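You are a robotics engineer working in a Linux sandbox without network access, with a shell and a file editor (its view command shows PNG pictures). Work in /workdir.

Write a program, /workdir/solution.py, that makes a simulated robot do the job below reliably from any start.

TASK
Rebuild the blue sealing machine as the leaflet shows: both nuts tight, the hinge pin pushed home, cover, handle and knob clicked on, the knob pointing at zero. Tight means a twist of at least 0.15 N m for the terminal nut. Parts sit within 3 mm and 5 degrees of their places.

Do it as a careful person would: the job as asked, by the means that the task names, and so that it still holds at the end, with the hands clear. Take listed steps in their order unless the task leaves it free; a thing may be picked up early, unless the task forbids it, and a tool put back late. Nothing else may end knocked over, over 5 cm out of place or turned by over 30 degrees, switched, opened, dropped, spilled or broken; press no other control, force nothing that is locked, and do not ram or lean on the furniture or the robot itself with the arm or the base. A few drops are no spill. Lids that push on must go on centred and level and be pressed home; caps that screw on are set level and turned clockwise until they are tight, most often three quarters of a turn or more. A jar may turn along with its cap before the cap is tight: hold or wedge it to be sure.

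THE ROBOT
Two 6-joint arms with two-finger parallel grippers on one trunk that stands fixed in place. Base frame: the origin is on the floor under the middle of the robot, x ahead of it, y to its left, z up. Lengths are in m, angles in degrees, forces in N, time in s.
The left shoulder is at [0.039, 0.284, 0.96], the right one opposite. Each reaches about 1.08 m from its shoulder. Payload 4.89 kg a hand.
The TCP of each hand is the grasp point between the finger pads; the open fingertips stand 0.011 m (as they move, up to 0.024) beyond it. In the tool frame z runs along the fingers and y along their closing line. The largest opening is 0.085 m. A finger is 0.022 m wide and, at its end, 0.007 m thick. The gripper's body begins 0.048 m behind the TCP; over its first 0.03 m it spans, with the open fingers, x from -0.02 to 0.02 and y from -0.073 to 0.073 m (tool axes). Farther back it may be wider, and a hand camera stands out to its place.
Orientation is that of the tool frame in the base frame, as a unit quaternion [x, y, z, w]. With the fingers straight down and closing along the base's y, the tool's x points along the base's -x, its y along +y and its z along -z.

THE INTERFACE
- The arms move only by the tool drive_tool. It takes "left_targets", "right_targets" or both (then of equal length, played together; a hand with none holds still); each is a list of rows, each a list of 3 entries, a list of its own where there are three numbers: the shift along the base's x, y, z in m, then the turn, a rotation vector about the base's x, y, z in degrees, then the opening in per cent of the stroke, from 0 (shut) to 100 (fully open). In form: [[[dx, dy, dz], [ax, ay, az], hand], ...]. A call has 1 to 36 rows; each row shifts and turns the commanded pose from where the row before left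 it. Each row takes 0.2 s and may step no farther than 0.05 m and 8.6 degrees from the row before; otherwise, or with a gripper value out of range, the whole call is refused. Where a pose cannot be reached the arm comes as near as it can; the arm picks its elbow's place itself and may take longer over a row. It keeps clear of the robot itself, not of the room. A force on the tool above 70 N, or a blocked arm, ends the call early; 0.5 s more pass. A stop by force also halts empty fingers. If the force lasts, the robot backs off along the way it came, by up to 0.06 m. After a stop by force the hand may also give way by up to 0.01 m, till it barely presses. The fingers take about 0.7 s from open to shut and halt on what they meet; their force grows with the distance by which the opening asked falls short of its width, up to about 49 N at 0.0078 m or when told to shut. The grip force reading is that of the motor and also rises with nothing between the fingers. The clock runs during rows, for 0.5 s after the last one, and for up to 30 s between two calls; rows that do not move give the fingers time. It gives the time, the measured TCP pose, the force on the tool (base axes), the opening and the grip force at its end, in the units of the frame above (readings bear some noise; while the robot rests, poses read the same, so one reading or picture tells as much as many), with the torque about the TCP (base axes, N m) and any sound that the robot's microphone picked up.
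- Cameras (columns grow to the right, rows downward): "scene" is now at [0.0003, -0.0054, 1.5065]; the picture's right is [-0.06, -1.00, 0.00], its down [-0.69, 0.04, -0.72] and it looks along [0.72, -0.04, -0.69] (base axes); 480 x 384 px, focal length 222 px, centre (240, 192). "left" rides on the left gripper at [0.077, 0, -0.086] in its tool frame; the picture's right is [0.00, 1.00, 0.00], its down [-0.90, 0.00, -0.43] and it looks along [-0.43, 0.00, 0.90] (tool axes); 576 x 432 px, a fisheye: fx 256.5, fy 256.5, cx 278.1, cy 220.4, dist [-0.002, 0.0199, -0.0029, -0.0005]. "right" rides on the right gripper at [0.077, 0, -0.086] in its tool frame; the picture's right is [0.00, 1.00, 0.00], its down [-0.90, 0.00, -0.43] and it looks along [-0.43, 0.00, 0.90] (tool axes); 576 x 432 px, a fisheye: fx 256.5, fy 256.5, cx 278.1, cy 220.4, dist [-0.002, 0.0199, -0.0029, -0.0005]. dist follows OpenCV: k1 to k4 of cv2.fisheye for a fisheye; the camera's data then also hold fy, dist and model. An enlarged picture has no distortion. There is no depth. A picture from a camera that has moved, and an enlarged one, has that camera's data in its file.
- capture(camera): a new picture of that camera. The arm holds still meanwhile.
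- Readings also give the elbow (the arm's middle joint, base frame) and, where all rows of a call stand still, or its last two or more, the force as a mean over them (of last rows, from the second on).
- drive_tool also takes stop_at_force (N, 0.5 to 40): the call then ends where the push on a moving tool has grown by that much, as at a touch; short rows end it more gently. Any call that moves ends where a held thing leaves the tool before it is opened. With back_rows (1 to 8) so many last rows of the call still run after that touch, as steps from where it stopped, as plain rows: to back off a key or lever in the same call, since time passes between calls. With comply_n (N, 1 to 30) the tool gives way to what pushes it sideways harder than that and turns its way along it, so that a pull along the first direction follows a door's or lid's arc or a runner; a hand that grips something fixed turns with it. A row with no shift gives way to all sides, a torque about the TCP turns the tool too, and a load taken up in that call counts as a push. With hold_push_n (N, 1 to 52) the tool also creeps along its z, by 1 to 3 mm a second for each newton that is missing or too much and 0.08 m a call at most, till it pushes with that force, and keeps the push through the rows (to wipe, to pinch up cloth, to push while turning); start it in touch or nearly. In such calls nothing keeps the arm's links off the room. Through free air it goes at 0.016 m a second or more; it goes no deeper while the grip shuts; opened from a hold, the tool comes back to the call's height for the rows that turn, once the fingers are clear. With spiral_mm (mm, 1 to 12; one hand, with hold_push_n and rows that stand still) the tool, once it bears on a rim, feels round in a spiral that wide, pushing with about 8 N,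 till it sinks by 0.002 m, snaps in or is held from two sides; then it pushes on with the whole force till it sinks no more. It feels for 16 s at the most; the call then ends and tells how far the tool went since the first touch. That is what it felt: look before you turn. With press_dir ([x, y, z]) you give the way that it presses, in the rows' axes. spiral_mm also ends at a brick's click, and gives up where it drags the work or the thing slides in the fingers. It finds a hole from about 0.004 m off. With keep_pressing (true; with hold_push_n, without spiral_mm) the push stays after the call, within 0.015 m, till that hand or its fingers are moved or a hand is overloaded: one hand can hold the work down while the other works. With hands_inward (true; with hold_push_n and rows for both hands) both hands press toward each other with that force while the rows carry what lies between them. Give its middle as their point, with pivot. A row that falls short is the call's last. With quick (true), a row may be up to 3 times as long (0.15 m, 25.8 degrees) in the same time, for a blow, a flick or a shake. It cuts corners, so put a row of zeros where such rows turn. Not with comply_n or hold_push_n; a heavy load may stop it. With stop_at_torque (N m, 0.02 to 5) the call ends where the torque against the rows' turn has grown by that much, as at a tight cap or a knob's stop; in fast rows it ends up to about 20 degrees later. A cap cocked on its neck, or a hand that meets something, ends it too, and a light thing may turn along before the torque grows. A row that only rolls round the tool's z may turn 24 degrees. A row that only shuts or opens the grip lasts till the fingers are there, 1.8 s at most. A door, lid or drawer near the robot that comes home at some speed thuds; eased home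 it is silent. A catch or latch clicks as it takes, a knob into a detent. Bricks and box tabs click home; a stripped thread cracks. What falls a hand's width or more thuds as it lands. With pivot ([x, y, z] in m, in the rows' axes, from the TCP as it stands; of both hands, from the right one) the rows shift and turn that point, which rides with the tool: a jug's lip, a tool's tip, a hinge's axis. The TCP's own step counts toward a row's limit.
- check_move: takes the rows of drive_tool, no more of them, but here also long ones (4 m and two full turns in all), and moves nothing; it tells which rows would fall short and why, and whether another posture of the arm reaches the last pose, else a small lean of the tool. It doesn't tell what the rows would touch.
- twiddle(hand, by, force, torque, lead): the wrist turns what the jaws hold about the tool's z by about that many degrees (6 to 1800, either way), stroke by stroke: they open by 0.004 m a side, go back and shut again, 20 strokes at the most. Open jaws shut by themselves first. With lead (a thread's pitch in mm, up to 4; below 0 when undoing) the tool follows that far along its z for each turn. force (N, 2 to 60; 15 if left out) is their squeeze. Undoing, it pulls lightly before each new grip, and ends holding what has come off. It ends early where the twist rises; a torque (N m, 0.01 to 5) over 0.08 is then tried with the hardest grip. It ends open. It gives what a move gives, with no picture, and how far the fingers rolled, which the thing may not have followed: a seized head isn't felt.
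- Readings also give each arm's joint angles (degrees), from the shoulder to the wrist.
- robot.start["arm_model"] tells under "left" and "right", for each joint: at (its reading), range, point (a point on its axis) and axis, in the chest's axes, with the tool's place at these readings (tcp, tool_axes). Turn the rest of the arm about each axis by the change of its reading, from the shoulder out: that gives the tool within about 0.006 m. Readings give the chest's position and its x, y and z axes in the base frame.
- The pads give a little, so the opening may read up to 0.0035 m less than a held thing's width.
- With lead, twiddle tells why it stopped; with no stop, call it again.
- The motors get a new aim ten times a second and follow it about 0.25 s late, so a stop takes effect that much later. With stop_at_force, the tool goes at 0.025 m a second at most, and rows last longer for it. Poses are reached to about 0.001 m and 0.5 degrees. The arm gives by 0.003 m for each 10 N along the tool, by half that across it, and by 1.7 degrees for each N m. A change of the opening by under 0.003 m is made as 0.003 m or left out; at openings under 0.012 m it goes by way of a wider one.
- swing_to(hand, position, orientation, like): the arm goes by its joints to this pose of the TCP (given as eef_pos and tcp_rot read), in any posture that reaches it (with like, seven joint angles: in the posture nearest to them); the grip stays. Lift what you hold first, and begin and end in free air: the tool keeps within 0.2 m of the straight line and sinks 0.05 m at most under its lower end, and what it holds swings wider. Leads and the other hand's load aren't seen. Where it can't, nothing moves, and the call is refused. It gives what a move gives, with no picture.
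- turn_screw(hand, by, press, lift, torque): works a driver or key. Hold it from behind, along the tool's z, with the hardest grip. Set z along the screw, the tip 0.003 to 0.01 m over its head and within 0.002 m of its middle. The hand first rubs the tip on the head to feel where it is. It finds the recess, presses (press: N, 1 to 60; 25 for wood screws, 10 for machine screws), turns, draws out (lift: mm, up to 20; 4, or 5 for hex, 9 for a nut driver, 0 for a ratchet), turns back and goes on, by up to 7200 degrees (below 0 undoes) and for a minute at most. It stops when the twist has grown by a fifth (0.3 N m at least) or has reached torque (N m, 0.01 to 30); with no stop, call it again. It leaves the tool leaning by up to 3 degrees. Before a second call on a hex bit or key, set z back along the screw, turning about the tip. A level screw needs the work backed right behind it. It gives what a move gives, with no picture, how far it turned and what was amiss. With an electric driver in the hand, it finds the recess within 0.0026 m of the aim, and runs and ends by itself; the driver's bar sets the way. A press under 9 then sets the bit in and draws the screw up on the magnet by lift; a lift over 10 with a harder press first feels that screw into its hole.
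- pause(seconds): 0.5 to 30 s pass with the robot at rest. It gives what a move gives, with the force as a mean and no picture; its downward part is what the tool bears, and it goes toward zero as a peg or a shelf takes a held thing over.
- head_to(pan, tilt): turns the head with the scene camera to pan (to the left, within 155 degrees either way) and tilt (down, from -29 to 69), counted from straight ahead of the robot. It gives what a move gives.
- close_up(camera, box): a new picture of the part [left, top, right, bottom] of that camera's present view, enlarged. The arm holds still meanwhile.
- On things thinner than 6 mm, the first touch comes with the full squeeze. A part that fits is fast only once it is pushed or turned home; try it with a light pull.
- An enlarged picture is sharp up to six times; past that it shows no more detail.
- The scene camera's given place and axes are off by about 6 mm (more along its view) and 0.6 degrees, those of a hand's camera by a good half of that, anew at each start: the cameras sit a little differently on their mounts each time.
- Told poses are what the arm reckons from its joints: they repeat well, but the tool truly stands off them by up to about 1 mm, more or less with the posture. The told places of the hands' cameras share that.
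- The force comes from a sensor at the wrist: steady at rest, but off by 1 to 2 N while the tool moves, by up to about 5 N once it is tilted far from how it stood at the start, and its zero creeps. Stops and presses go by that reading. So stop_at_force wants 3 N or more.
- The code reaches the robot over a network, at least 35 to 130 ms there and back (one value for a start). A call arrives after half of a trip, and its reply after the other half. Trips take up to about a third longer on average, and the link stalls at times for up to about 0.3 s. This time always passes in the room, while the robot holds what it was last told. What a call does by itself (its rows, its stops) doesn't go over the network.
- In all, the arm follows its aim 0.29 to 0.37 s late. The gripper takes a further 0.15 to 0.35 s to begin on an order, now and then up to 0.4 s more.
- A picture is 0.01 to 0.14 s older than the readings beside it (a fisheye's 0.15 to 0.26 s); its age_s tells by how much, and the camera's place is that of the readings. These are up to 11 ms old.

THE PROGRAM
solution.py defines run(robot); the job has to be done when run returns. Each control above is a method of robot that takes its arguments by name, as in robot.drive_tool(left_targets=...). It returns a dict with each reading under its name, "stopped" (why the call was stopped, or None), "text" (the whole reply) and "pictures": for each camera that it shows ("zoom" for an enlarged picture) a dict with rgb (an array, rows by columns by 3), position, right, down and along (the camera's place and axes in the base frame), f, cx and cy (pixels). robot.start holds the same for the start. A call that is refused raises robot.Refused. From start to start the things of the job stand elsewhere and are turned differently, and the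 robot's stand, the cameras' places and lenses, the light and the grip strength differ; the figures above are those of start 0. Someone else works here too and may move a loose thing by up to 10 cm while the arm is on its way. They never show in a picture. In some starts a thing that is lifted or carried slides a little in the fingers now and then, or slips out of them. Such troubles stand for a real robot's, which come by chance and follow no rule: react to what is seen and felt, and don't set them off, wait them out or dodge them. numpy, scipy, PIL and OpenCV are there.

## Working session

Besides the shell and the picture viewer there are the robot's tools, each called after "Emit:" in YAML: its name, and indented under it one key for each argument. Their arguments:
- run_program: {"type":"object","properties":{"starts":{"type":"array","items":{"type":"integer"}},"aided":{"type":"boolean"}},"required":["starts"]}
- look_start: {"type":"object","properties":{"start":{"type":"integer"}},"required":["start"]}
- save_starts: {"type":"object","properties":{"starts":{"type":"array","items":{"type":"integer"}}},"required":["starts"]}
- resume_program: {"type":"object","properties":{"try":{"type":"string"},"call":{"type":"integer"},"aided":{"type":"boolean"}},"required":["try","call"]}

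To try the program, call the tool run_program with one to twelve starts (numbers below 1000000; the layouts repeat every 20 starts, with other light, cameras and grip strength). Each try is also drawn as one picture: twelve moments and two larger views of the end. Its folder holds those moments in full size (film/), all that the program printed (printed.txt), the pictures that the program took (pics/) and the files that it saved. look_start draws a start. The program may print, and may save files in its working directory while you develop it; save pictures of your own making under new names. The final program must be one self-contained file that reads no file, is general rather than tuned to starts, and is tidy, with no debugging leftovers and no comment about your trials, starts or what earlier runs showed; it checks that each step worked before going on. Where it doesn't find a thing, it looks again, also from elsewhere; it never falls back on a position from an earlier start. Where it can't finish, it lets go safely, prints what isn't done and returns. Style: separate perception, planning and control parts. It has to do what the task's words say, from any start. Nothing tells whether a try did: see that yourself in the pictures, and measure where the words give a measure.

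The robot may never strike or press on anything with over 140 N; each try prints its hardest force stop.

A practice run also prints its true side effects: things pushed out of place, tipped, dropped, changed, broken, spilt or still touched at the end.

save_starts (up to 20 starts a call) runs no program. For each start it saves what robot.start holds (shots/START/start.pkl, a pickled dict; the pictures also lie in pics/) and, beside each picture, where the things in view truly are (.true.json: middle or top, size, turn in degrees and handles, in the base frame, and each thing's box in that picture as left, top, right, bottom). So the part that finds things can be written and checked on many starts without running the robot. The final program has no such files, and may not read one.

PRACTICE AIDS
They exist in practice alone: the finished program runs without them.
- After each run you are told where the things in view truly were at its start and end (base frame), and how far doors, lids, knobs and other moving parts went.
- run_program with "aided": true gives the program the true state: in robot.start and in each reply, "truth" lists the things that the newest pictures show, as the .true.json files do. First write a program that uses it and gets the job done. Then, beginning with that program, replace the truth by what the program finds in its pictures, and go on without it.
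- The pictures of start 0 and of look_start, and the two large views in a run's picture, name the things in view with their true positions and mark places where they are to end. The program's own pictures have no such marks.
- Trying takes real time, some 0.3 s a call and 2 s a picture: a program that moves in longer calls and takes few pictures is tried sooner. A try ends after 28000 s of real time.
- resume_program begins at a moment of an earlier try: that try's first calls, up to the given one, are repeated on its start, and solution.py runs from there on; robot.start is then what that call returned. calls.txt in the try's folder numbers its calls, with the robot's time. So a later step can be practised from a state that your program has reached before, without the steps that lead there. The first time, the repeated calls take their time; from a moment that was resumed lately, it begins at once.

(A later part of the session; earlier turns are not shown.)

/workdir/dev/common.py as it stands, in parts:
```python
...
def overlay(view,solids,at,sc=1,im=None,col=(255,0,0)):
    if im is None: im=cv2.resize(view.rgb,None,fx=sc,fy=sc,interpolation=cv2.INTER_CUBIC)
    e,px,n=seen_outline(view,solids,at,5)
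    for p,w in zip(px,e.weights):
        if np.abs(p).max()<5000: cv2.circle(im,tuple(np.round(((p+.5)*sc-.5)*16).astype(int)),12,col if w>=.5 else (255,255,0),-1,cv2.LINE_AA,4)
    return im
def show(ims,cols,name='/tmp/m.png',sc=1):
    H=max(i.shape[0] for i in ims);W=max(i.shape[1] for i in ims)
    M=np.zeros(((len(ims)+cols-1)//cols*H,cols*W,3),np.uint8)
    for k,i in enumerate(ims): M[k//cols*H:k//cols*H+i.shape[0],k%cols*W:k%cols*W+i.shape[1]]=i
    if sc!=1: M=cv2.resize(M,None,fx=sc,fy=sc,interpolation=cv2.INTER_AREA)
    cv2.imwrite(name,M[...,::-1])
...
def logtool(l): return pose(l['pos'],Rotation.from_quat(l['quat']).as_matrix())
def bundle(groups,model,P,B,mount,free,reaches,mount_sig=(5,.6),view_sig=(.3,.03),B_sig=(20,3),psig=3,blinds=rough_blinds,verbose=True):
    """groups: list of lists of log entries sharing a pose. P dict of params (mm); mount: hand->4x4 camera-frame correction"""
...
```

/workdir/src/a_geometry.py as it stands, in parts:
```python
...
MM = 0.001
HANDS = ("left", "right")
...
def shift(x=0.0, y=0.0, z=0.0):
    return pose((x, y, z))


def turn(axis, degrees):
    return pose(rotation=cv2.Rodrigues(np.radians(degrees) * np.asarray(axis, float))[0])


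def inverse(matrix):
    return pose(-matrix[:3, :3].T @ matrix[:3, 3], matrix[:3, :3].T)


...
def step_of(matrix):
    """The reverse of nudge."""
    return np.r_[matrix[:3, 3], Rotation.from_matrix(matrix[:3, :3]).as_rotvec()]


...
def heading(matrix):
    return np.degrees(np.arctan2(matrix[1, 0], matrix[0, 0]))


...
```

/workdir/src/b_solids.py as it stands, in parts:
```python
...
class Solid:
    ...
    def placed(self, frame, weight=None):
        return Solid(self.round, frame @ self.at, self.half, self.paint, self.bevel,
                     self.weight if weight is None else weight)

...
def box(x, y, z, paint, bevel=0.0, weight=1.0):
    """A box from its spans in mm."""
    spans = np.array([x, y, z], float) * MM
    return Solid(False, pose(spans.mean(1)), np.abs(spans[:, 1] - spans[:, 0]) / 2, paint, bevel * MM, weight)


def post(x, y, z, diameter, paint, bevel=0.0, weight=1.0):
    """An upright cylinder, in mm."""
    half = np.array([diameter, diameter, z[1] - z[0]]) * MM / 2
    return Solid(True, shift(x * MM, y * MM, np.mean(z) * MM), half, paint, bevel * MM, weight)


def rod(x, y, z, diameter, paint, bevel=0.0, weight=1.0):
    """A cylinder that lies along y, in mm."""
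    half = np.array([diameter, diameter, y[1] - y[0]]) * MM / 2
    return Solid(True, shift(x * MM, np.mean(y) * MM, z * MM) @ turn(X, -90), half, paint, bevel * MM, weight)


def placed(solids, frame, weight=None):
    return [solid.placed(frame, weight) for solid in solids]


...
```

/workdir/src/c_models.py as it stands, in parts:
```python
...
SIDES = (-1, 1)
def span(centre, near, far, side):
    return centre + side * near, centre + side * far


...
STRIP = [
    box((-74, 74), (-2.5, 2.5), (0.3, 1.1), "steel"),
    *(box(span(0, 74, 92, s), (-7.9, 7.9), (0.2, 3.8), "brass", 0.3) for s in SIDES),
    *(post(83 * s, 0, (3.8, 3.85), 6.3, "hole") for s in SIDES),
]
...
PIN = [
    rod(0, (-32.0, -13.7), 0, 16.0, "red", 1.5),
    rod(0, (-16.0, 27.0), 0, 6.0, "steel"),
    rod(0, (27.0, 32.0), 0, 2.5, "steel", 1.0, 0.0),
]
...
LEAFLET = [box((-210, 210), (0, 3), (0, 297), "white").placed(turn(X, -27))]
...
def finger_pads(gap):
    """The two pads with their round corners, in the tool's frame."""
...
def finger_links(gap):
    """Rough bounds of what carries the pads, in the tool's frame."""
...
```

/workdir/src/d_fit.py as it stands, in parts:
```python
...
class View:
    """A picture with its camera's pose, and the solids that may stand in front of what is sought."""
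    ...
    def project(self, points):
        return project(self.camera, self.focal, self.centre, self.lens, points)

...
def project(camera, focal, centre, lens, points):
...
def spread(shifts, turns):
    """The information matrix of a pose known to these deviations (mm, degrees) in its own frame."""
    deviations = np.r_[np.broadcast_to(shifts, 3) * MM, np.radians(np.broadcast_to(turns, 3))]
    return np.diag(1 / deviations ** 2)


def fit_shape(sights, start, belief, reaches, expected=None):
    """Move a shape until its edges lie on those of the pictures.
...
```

```bash
cd /workdir && grep -l bundle dev/t*.py; cat dev/t3.py | cut -c1-330; echo ------; cat dev/t5.py | cut -c1-330
```

```text
dev/t2.py
dev/t3.py
dev/t5.py
dev/t7.py
exec(open('/workdir/dev/common.py').read())
T,log=pickle.load(open('/workdir/runs/006_start14/log.pkl','rb'))
_,_,mount=pickle.load(open('/tmp/cal14.pkl','rb'))
def G(P): globals().update(P)
def bar(P): G(P); return [box((-L,L),(-W,W),(0,H),'cream',.5)]
def cover(P): G(P); return [box((-L,L),(-W,W),(H-t,H),'tan',.3),box((-L,L),(-W,-I),(0,H-t),'tan',.3),box((-L,L),(I,W),(0,H-t),'tan',.3)]
def nut(P): G(P); return [post(0,0,(h,H),D,'black',.5),post(0,0,(0,h),d,'black',.3),post(0,0,(H,H+.05),hd,'hole')]
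def handle(P): G(P); return [box((-L,L),(-W,W),(h,H),'black',2.5),box((-l,l),(-w,w),(0,h),'black',.5)]
def strip(P): G(P); return [box((-a,a),(-w,w),(z0,z1),'steel')]+[q for s in (-1,1) for q in (box(sorted((s*a,s*L)),(-W,W),(0,H),'brass',.3),post(s*hx,0,(H,H+.05),hd,'hole'))]
def arm(P): G(P); return [box((-L,L),(-W,W),(z0,H),'blue',1),box((a0,a1),(-aw,aw),(z1,z0),'steel',.3),box((r0,r1),(-rw,rw),(0,z1),'red',.3),post(p0,0,(H-2,ph),pd,'steel',.7),post(p1,0,(H-2,ph),pd,'steel',.7),rod(hx,(-W-.05,-W+.05),hz,hd,'hole'),rod(hx,(W-.05,W+.05),hz,hd,'hole')]
def pin(P): G(P); return [rod(0,(-32,y1),0,D,'red',1.5),rod(0,(y1-2,y2),0,d,'steel'),rod(0,(y2,y3),0,2.5,'steel',1,.3)]
def knob(P): G(P); return [post(0,0,(0,H),D,'white',1.5),box((-mw,mw),(m0,m1),(H,H+.2),'black')]
specs={'insulating bar':(bar,dict(L=60,W=7,H=12),0.73),
'strip cover':(cover,dict(L=58,W=13.5,H=16,t=2,I=11.5),0.73),
'terminal nut':(nut,dict(h=3,H=13,D=22.5,d=14,hd=6.5),0.73),
'arm handle':(handle,dict(L=34,W=18,H=15,h=7,l=34,w=18),0.73),
'heating strip':(strip,dict(a=74,w=2,z0=0,z1=1,L=92,W=8,H=4,hx=83,hd=6.5),0.746),
'pressing arm':(arm,dict(L=121,W=13,z0=20,H=36,a0=-80,a1=35,aw=7,z1=4,r0=-80,r1=35,rw=7,p0=-108,p1=-70,ph=42,pd=6,hx=111,hz=28,hd=7),0.73),
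'hinge pin':(pin,dict(y1=-14,D=16,d=6,y2=26,y3=32),0.755),
'timer knob':(knob,dict(H=16,D=24,mw=1.2,m0=-11,m1=-1),0.73)}
if __name__=='__main__':
  ims=[]
  for n in sys.argv[1:]:
    n=[k for k in specs if n in k][-1]
    model,P,z=specs[n]; t=T[n]; B=shift(t['centre'][0]+.001,t['centre'][1],z)@turn(Z,t['yaw'])
    if 'pin' in n: B=B@turn(X,9)
    groups={}
    for l in log:
        if l['what']==n: groups.setdefault(tuple(l['pos']),[]).append(l)
    groups=list(groups.values()); print(n)
    kw=dict(mount_sig=(.1,.01))
    _,B,_,_,_=bundle(groups,model,P,B,mount,[],np.array([3,2,2,1.5])*MM,verbose=False,**kw)
    P,B,_,dv,views=bundle(groups,model,P,B,mount,list(P),np.array([3,3,2,2,1.5,1,1,.7,.5,.4,.4,.3,.3])*MM,**kw)
    print(B[:3,3]*1000,heading(B),B[:3,2]*57.3)
    vs=[v for g in views for v in g]
    vs=[vs[i] for i in ((1,2,4,5,7,8) if len(vs)>8 else (0,1,len(vs)-1))]
    ims+=[overlay(v,model(P),B) for v in vs]
  show(ims,6 if len(ims)>12 else 4,sc=.55 if len(ims)>12 else .75)
------
exec(open('/workdir/dev/common.py').read())
T,log=pickle.load(open('/workdir/runs/005_start14/log.pkl','rb'))
P0,B,mount=pickle.load(open('/tmp/cal14.pkl','rb'))
B=B@shift(z=-3.1*MM)
def model(P):
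  globals().update(P)
  return [box((-L,L),(-W,W),(zb,t),'blue',3,0.3),
 box((x0-fl,x0+fl),(y0-fo,y0-fi),(t,t+fh),'steel'),box((x0-fl,x0+fl),(y0+fi,y0+fo),(t,t+fh),'steel'),
 box((x0-fl,x0-fe),(y0-fi,y0+fi),(t,t+fh),'steel'),box((x0+fe,x0+fl),(y0-fi,y0+fi),(t,t+fh),'steel'),
 post(x1,y0,(t,t+ph),pd,'white'),post(x2,y0,(t,t+ph),pd,'white'),
 post(x1,y0,(t,t+sh),sd,'brass',1.2),post(x2,y0,(t,t+sh),sd,'brass',1.2),
 post(kx,ky,(t-2,t+kh-1),kd,'steel'),post(kx,ky,(t+kh-.1,t+kh),kt,'steel'),
 box((b0,b1),(y0-bo,y0-bi),(t-2,103),'blue',.5),box((b0,b1),(y0+bi,y0+bo),(t-2,103),'blue',.5),
 box((b0,b2),(y0-bi,y0+bi),(t-2,bf),'blue',.5),box((bs,b2),(y0-bi,y0+bi),(bf-2,bst),'blue',.5),
 rod(hx,(y0-bo-.05,y0-bo+.05),hz,hd,'hole'),rod(hx,(y0+bo-.05,y0+bo+.05),hz,hd,'hole'),rod(hx,(y0+bi-.05,y0+bi+.05),hz,hd,'hole'),rod(hx,(y0-bi-.05,y0-bi+.05),hz,hd,'hole')]
P=dict(P0,zb=2,t=49.3,bf=82.5,bst=94,hz=91.6,b2=127,bs=123,kt=4,hd=6.8,kd=6); del P['bt']
groups=[log[k:k+3] for k in range(0,len(log),4)]
P,B,mount,dv,views=bundle(groups,model,P,B,mount,list(P),np.array([1.5,1.5,1,1,.7,.5,.4,.4,.3,.3])*MM,B_sig=((20,20,20),3),view_sig=(.3,.05))
for h in HANDS: print(h,step_of(mount[h])*U)
print(B[:3,3]*1000,heading(B),B[:3,2]*57.3)
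pickle.dump((P,B,mount),open('/tmp/cal14b.pkl','wb'))
sys.argv=['x']; __name__='x'
exec(open('/workdir/dev/t3.py').read().replace('cal14','cal14b'))
def arm(P): G(P); return [box((-L,j),(-W,W),(z0,H),'blue',1.5),box((j,L2),(-W2,W2),(z0,H),'blue',.3),box((a0,a1),(-aw,aw),(z1,z0),'steel',.3),box((r0,r1),(-rw,rw),(0,z1),'red',.3),post(p0,0,(H-2,ph-1),pd,'steel'),post(p1,0,(H-2,ph-1),pd,'steel'),post(p0,0,(ph-.1,ph),pt,'steel'),post(p1,0,(ph-.1,ph),pt,'steel'),rod(hx,(-W2-.05,-W
P=dict(L=121,L2=121,j=101,W=13,W2=13,z0=18,H=36,a0=-80,a1=35,aw=9,z1=4,r0=-80,r1=35,rw=8,p0=-105,p1=-69,ph=42,pd=7,pt=5,hx=111,hz=27,hd=7)
n='pressing arm'; B=shift(.7343,-.2398,.73)@turn(Z,-65)
groups={}
for l in log:
    if l['what']==n: groups.setdefault(tuple(l['pos']),[]).append(l)
groups=list(groups.values())
P,B,_,dv,views=bundle(groups,arm,P,B,mount,list(P),np.array([2,2,1.5,1,1,.7,.5,.4,.4,.3,.3])*MM,mount_sig=(.1,.01),B_sig=((5,5,.2),(.1,.1,2)))
print(B[:3,3]*1000,heading(B),B[:3,2]*57.3)
ims=[overlay(v,arm(P),B) for v in (views[1][1],views[2][1],views[-1][1],views[-1][2])]
# fingers
def fingers(P,gap):
    G(P); g=gap*500+dg; t=tip_of(gap)*1000
    return [q for s in (-1,1) for q in (box((-w,w),sorted((s*g,s*(g+a))),(t-l,t-c),'black'),box((-w,w),sorted((s*(g+a),s*(g+b))),(t-l,t-c),'grey'))]
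for h in HANDS:
  for l_ in [l for l in log if l['what']=='fingers' and l['hand']==h]:
    B=logtool(l_); gap=l_['gap']
    Pf,B2,_,_,views=bundle([[l_]],lambda P:fingers(P,gap),dict(dg=0,w=11,a=1,b=7,l=37.5,c=2),B,mount,['a','b','c','l'] ,np.array([1.5,1,.7,.5,.4,.3])*MM,mount_sig=(.01,.001),view_sig=(.01,.001),B_sig=(3,.05),blinds=lambda g:[])
    print(h,gap,step_of(inverse(B)@B2)*U)
    if gap==0.0852: v=views[0][0]; v.rgb=(255*(v.rgb/255.)**.5).astype(np.uint8); ims.append(overlay(v,fingers(Pf,gap),B2))
show(ims,3,sc=.9)
```

```bash
cd /workdir && cat > dev/t10.py <<'E'
exec(open('/workdir/dev/common.py').read())
def G(P): globals().update(P)
T,log=pickle.load(open('/workdir/runs/005_start14/log.pkl','rb'))
P,B,mount=pickle.load(open('/tmp/cal14b.pkl','rb'))
def model(P):
  G(P)
  return [box((-L,L),(-W,W),(zb,t),'blue',3,0.3),
 box((x0-fl,x0+fl),(y0-fo,y0-fi),(t,t+fh),'steel'),box((x0-fl,x0+fl),(y0+fi,y0+fo),(t,t+fh),'steel'),
 box((x0-fl,x0-fe),(y0-fi,y0+fi),(t,t+fh),'steel'),box((x0+fe,x0+fl),(y0-fi,y0+fi),(t,t+fh),'steel'),
 post(x1,y0,(t,t+ph),pd,'white'),post(x2,y0,(t,t+ph),pd,'white'),
 post(x1,y0,(t,t+sh),sd,'brass',1.2),post(x2,y0,(t,t+sh),sd,'brass',1.2),
 post(kx,ky,(t-2,t+kh),kd,'steel'),
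 box((b0,b1),(y0-bo,y0-bi),(t-2,103),'blue',.5),box((b0,b1),(y0+bi,y0+bo),(t-2,103),'blue',.5),
 box((b0,b2),(y0-bi,y0+bi),(t-2,bf),'blue',.5),box((bs,b2),(y0-bi,y0+bi),(bf-2,bst),'blue',.5),
 rod(hx,(y0-bo-.05,y0-bo+.05),hz,hd,'hole'),rod(hx,(y0+bo-.05,y0+bo+.05),hz,hd,'hole'),rod(hx,(y0+bi-.05,y0+bi+.05),hz,hd,'hole'),rod(hx,(y0-bi-.05,y0-bi+.05),hz,hd,'hole')]
P.pop('kt'); P.update(kh=8.7,hx=110,hz=92.3,hd=7.2,bs=123.3,b2=127.7,bst=92.8,zb=3.2)
groups=[log[k:k+3] for k in range(0,len(log),4)]
P,B,mount,dv,views=bundle(groups,model,P,B,mount,list(P),np.array([1,1,.7,.5,.4,.4,.3,.3,.3])*MM,B_sig=((20,20,20),3),view_sig=(.3,.05),blinds=gripper_blinds)
for h in HANDS: print(h,step_of(mount[h])*U)
print(B[:3,3]*1000,heading(B),B[:3,2]*57.3)
pickle.dump((P,B,mount),open('/tmp/cal14c.pkl','wb'))
ims=[overlay(v,model(P),B) for g in views[:4] for v in g[1:]]
show(ims,4,sc=.7)
T,log=pickle.load(open('/workdir/runs/006_start14/log.pkl','rb'))
for h in HANDS:
  ls=[l for l in log if l['what']=='fingers' and l['hand']==h]
  tool=logtool(ls[0]); sh=[(View(l['pic'],mount[h],placed(finger_links(l['gap']),tool)),finger_pads(l['gap'])) for l in ls if l['gap']>.05]
  f=fit_shape(sh,tool,spread(5,.6),(1,.8,.4,.3)); print(h,[l['gap'] for l in ls],step_of(inverse(tool)@f.at)*U,f.support)
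E
python3 dev/t10.py
```

```text
support 0.82 rms 0.35 px
L=134.37(0.27) W=54.54(0.11) t=49.16(0.13) x0=-26.99(0.07) y0=16.11(0.05) fl=63.52(0.13) fo=10.55(0.02) fi=8.46(0.02) fe=61.41(0.13) fh=3.96(0.04) x1=-109.95(0.22) x2=55.94(0.12) ph=12.17(0.06) pd=15.96(0.04) sh=29.34(0.10) sd=4.90(0.04) kx=-29.97(0.09) ky=-30.88(0.08) kh=8.78(0.10) kd=5.72(0.05) b0=96.99(0.20) b1=128.75(0.26) bo=19.62(0.04) bi=13.56(0.03) bf=82.57(0.09) bs=124.21(0.28) bst=92.31(0.13) hx=109.80(0.23) hz=92.49(0.07) hd=6.73(0.07) zb=3.83(0.35) b2=127.84(0.27)
left [ 2.46 -4.77 -0.71  0.27 -0.07  0.06]
right [ 0.42 -1.25  2.72 -0.09 -0.1  -0.37]
[677.15 -16.14 730.05] -39.20907534809274 [-0.21  0.01 57.3 ]
left [0.0852, 0.0592, 0.0345, 0.0172, 0.0] [ 0.14  0.05  0.15  0.01  0.01 -0.1 ] 0.908200670204273
right [0.0852, 0.0592, 0.0345, 0.0172, 0.0] [-0.05 -0.19 -0.46 -0.   -0.05  0.01] 0.9214622808274223
```

View /tmp/m.png

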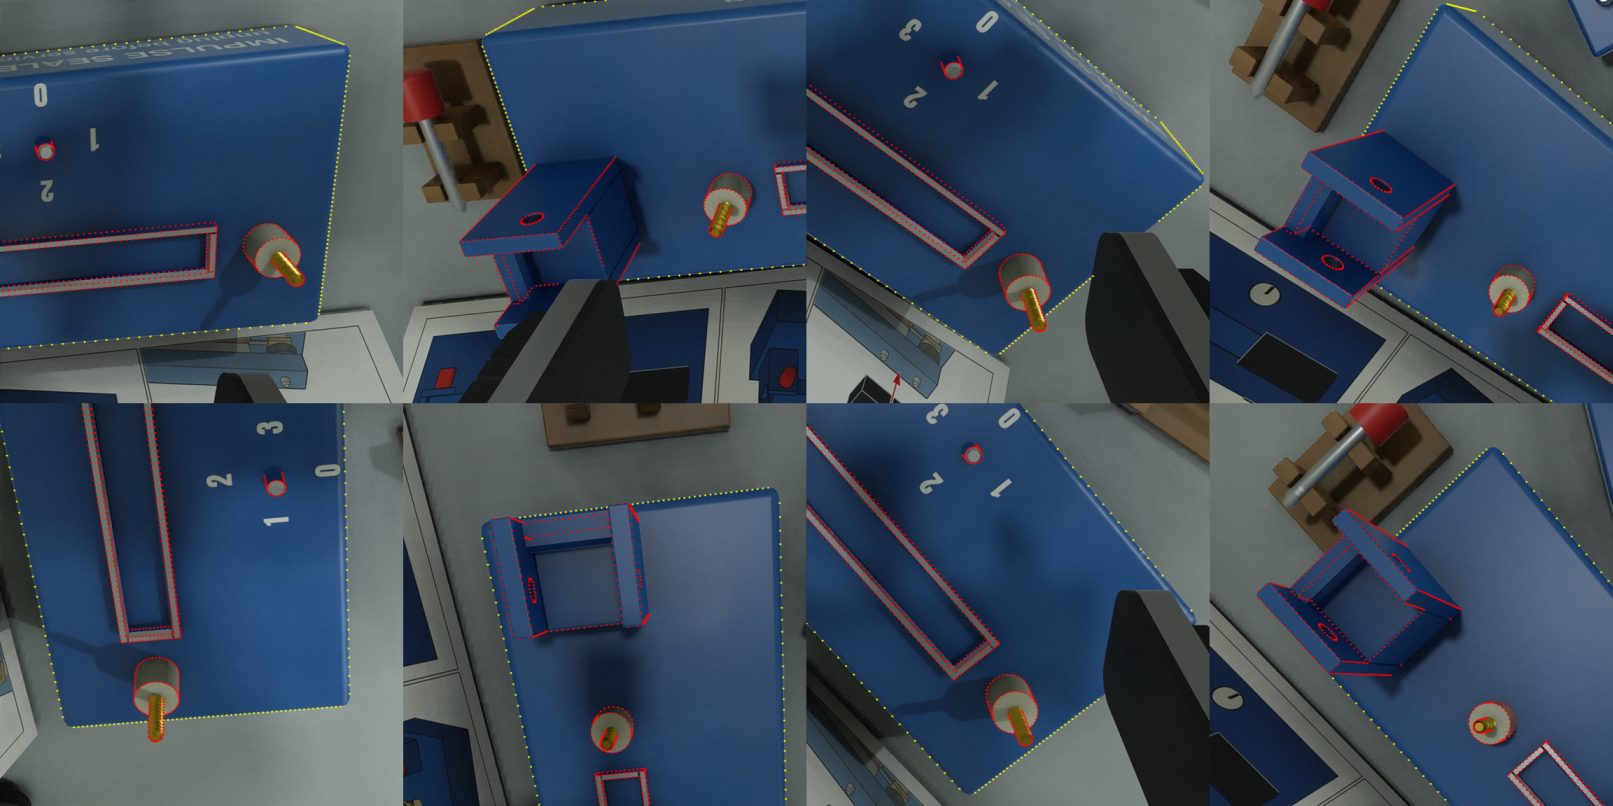

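```bash
cd /workdir && cat > dev/t11.py <<'E'
exec(open('/workdir/dev/common.py').read())
T,log=pickle.load(open('/workdir/runs/006_start14/log.pkl','rb'))
_,_,mount=pickle.load(open('/tmp/cal14c.pkl','rb'))
def G(P): globals().update(P)
def bar(P): G(P); return [box((-L,L),(-W,W),(0,H),'cream',.5)]
def cover(P): G(P); return [box((-L,L),(-W,W),(H-t,H),'tan',.3),box((-L,L),(-W,-I),(0,H-t),'tan',.3),box((-L,L),(I,W),(0,H-t),'tan',.3)]
def nut(P): G(P); return [post(0,0,(h,H),D,'black',.5),post(0,0,(0,h),d,'black',.3),post(0,0,(H,H+.05),hd,'hole')]
def handle(P): G(P); return [box((-L,L),(-W,W),(h,H),'black',2.5),box((-l,l),(-w,w),(0,h),'black',.5)]
def strip(P): G(P); return [box((-a,a),(-w,w),(z0,z1),'steel')]+[q for s in (-1,1) for q in (box(sorted((s*a,s*L)),(-W,W),(zl,H),'brass',.3),post(s*hx,0,(H,H+.05),hd,'hole'))]+placed(srest(P),shift(0,0,-.016),0)
def srest(P): G(P); return [box((-75,75),(-20,20),(0,rb),'tan',.3),*(box(span(0,r0,r1,s),(-rw,rw),(rb,rh),'tan',.3) for s in SIDES)]
def prest(P): G(P); return [box((-20,20),(-37.5,37.5),(0,rb),'tan',.3),*(box(span(0,r0,r1,s),span(y,-rw,rw,1),(rb,rh),'tan',.3) for s in SIDES for y in (ya,yb))]
def arm(P): G(P); return [box((-L,j),(-W,W),(z0,H),'blue',1.5),box((j,L2),(-W2,W2),(z0,H),'blue',.3),box((a0,a1),(-aw,aw),(z1,z0),'steel',.3),box((a0,a1),(-rw,rw),(0,z1),'red',.3),post(p0,0,(H-2,ph),pd,'steel'),post(p1,0,(H-2,ph),pd,'steel'),rod(110,(-W2-.05,-W2+.05),hz,hd,'hole'),rod(110,(W2-.05,W2+.05),hz,hd,'hole')]
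def pin(P): G(P); return [rod(0,(-32,y1),0,D,'red',1.5),rod(0,(y1-2,y2),0,d,'steel')]
def knob(P): G(P); return [post(0,0,(0,H),D,'white',1.5),box((-mw,mw),(m0,m1),(H,H+.2),'black')]
specs={'insulating bar':(bar,dict(L=60,W=7,H=12),0.73),
'strip cover':(cover,dict(L=58,W=13.5,H=16,t=2,I=11.5),0.73),
'terminal nut':(nut,dict(h=4,H=12.5,D=23,d=14,hd=6),0.73),
'arm handle':(handle,dict(L=34,W=18,H=15,h=7,l=34,w=18),0.73),
'heating strip':(strip,dict(a=74,w=2.5,z0=0.3,z1=1.1,zl=0,L=92,W=8,H=4,hx=83,hd=6.3,rb=4,r0=45,r1=55,rw=20,rh=16),0.746),
'pressing arm':(arm,dict(L=121.5,L2=120,j=100.6,W=13,W2=13,z0=18,H=36,a0=-81.5,a1=35.5,aw=11,z1=6,rw=11,p0=-104.7,p1=-68.7,ph=41,pd=7,hz=27,hd=6.6),0.73),
'hinge pin':(pin,dict(y1=-14,D=16,d=6,y2=27),0.7545),
'timer knob':(knob,dict(H=16,D=24,mw=1.2,m0=-11,m1=-1),0.73)}
ims=[]
for n,(model,P,z) in specs.items():
    t=T[n]; B=shift(t['centre'][0]+.001,t['centre'][1],z)@turn(Z,t['yaw'])
    if 'pressing' in n: B=shift(.7343,-.2398,.73)@turn(Z,-65)
    groups={}
    for l in log:
        if l['what']==n: groups.setdefault(tuple(l['pos']),[]).append(l)
    groups=list(groups.values()); print('=',n,len(groups))
    kw=dict(mount_sig=(.1,.01),blinds=gripper_blinds,B_sig=((5,5,1),(.2,.2,3)))
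    _,B,_,_,_=bundle(groups,model,P,B,mount,[],np.array([3,2,2,1.5,1])*MM,verbose=False,**kw)
    P,B,_,dv,views=bundle(groups,model,P,B,mount,list(P),np.array([1,1,.7,.5,.4,.4,.3,.3])*MM,**kw)
    print(B[:3,3]*1000,heading(B),B[:3,2]*57.3)
    vs=[v for g in views for v in g]
    for v in (vs[1],vs[-1]):
        v.rgb=(255*(v.rgb/255.)**.7).astype(np.uint8); ims.append(overlay(v,model(P),B))
show(ims,4,sc=.66)
E
python3 dev/t11.py
```

```text
= insulating bar 6
support 0.84 rms 0.43 px
L=59.85(0.09) W=6.97(0.03) H=12.00(0.09)
[406.81 -48.39 729.57] -33.5505832968052 [-0.58 -0.35 57.3 ]
= strip cover 5
support 0.91 rms 0.29 px
L=57.92(0.11) W=13.37(0.03) H=15.94(0.10) t=1.49(0.23) I=11.14(0.11)
[347.63  66.1  729.64] -105.03574779576208 [-0.26  0.1  57.3 ]
= terminal nut 5
support 0.77 rms 0.72 px
h=4.08(0.94) H=12.28(0.93) D=23.32(0.05) d=14.00(3.00) hd=5.82(0.07)
[567.96 204.67 730.04] -139.9931861616544 [-0.11  0.05 57.3 ]
= arm handle 5
support 0.81 rms 0.44 px
L=33.68(0.05) W=17.61(0.04) H=15.11(0.12) h=5.83(0.12) l=33.90(0.06) w=17.96(0.05)
[528.53 260.23 729.66] 99.01407514760456 [-0.18  0.09 57.3 ]
= heating strip 6
support 0.86 rms 0.40 px
a=74.03(0.09) w=2.49(0.02) z0=1.09(0.85) z1=1.14(0.85) zl=0.23(0.85) L=91.95(0.10) W=7.91(0.02) H=3.86(0.85) hx=82.93(0.10) hd=6.48(0.05) rb=4.00(3.00) r0=45.00(3.00) r1=55.00(3.00) rw=20.00(3.00) rh=16.00(3.00)
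[515.21 -41.28 745.91] -23.442304374462857 [-0.34 -0.13 57.3 ]
= pressing arm 6
support 0.86 rms 0.38 px
L=121.47(0.26) L2=120.01(0.07) j=100.69(0.08) W=12.83(0.03) W2=12.95(0.03) z0=17.95(0.16) H=35.41(0.15) a0=-81.43(0.23) a1=35.35(0.74) aw=10.88(0.08) z1=6.11(0.13) rw=10.78(0.09) p0=-104.61(0.24) p1=-68.66(0.20) ph=40.56(0.16) pd=6.87(0.05) hz=26.91(0.17) hd=6.72(0.10)
[ 734.7  -240.22  730.46] -64.915582928498 [-0.16  0.03 57.3 ]
= hinge pin 6
support 0.74 rms 0.44 px
y1=-13.68(0.10) D=15.97(0.07) d=5.99(0.06) y2=27.61(0.21)
[ 813.94 -135.15  755.36] -39.820436537637676 [-0.12 -0.14 57.3 ]
= timer knob 6
support 0.71 rms 0.68 px
H=16.25(0.09) D=23.77(0.06) mw=1.24(0.03) m0=-11.14(0.11) m1=-1.03(0.09)
[ 877.2  -322.65  729.9 ] 126.33541913134556 [-0.15 -0.04 57.3 ]
```

View /tmp/m.png

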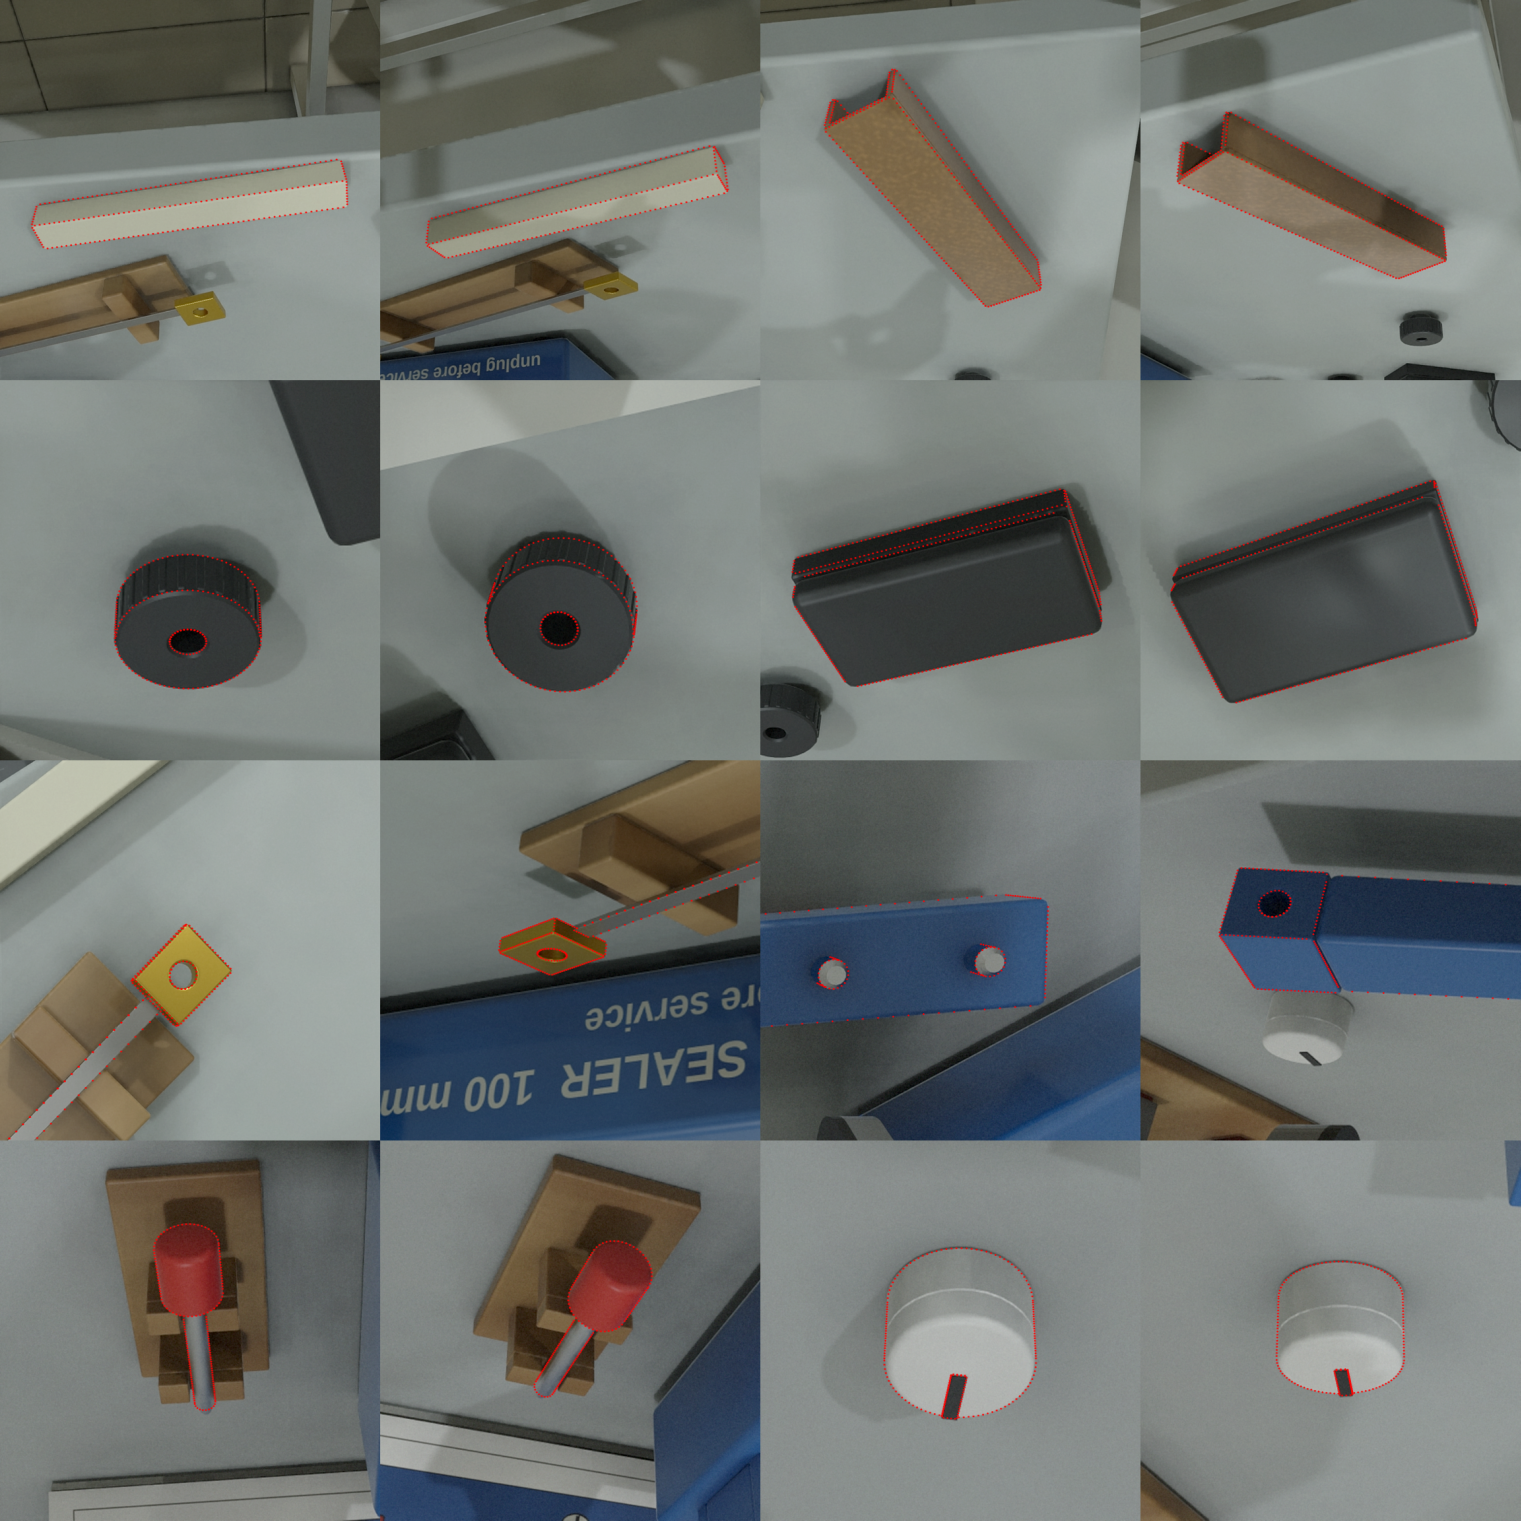

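```bash
cd /workdir && python3 - <<'E'
s=open('dev/t11.py').read()
a=s.index("ims=[]")
s2=s[:a]+'''
def knob(P): G(P); return [post(0,0,(0,h),d,'white',.2),post(0,0,(h,H),D,'white',1.2),box((-mw,mw),(m0,m1),(H,H+.2),'black')]
def sr(P): return srest(P)+placed(STRIP,shift(0,0,.016),0)
def pr(P): return prest(P)+placed(PIN,shift(0,0,.0254),0)
specs={'timer knob':(knob,dict(H=16,D=24,d=24,h=8,mw=1.2,m0=-11,m1=-1),0.73),
'heating strip':(sr,dict(rb=4,r0=45,r1=55,rw=20,rh=16),.73),
'hinge pin':(pr,dict(rb=5,r0=3.5,r1=12,rw=4,rh=27,ya=-6,yb=22),.73)}
'''+s[a:].replace("np.array([1,1,.7","np.array([4,4,3,3,2,2,1,1,.7").replace("show(ims,4,sc=.66)",'''
for s in (2,9):
    L=pickle.load(open('runs/008_start%d/log.pkl'%s,'rb')); l=L['T']['leaflet']; b=L['T']['sealing machine body']
    A=shift(*l['centre'][:2],.73)@turn(Z,l['yaw']); print(l['yaw'],b['yaw'])
    if A[:3,1]@A[:3,3]<0: A=A@turn(Z,180)
    v=View(L['full']); im=overlay(v,LEAFLET,A@shift(0,-.0965,0),4); c=(v.project(A[:3,3]+.1*Z)*4).astype(int); ims.append(im[c[1]-288:c[1]+288,c[0]-288:c[0]+288])
show(ims,4,sc=.66)''')
open('dev/t12.py','w').write(s2)
E
python3 dev/t12.py
```

```text
= timer knob 6
support 0.69 rms 0.53 px
H=15.42(0.08) D=23.13(0.06) d=24.04(0.06) h=7.94(0.10) mw=1.28(0.03) m0=-10.85(0.10) m1=-0.81(0.08)
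[ 877.25 -322.59  730.79] 126.36089600523864 [-0.09 -0.   57.3 ]
= heating strip 6
support 0.73 rms 0.48 px
rb=4.15(0.08) r0=45.12(0.03) r1=54.98(0.03) rw=19.84(0.03) rh=15.21(0.08)
[515.26 -41.25 730.18] -23.430518961692833 [-0.27  0.09 57.3 ]
= hinge pin 6
support 0.76 rms 0.49 px
rb=5.60(0.08) r0=2.52(0.07) r1=11.98(0.03) rw=4.01(0.02) rh=26.79(0.09) ya=-5.81(0.05) yb=22.23(0.06)
[ 814.19 -135.42  729.58] -39.82198648807964 [-0.2  -0.03 57.3 ]
-90.0 -91.0
-49.0 -44.0
```

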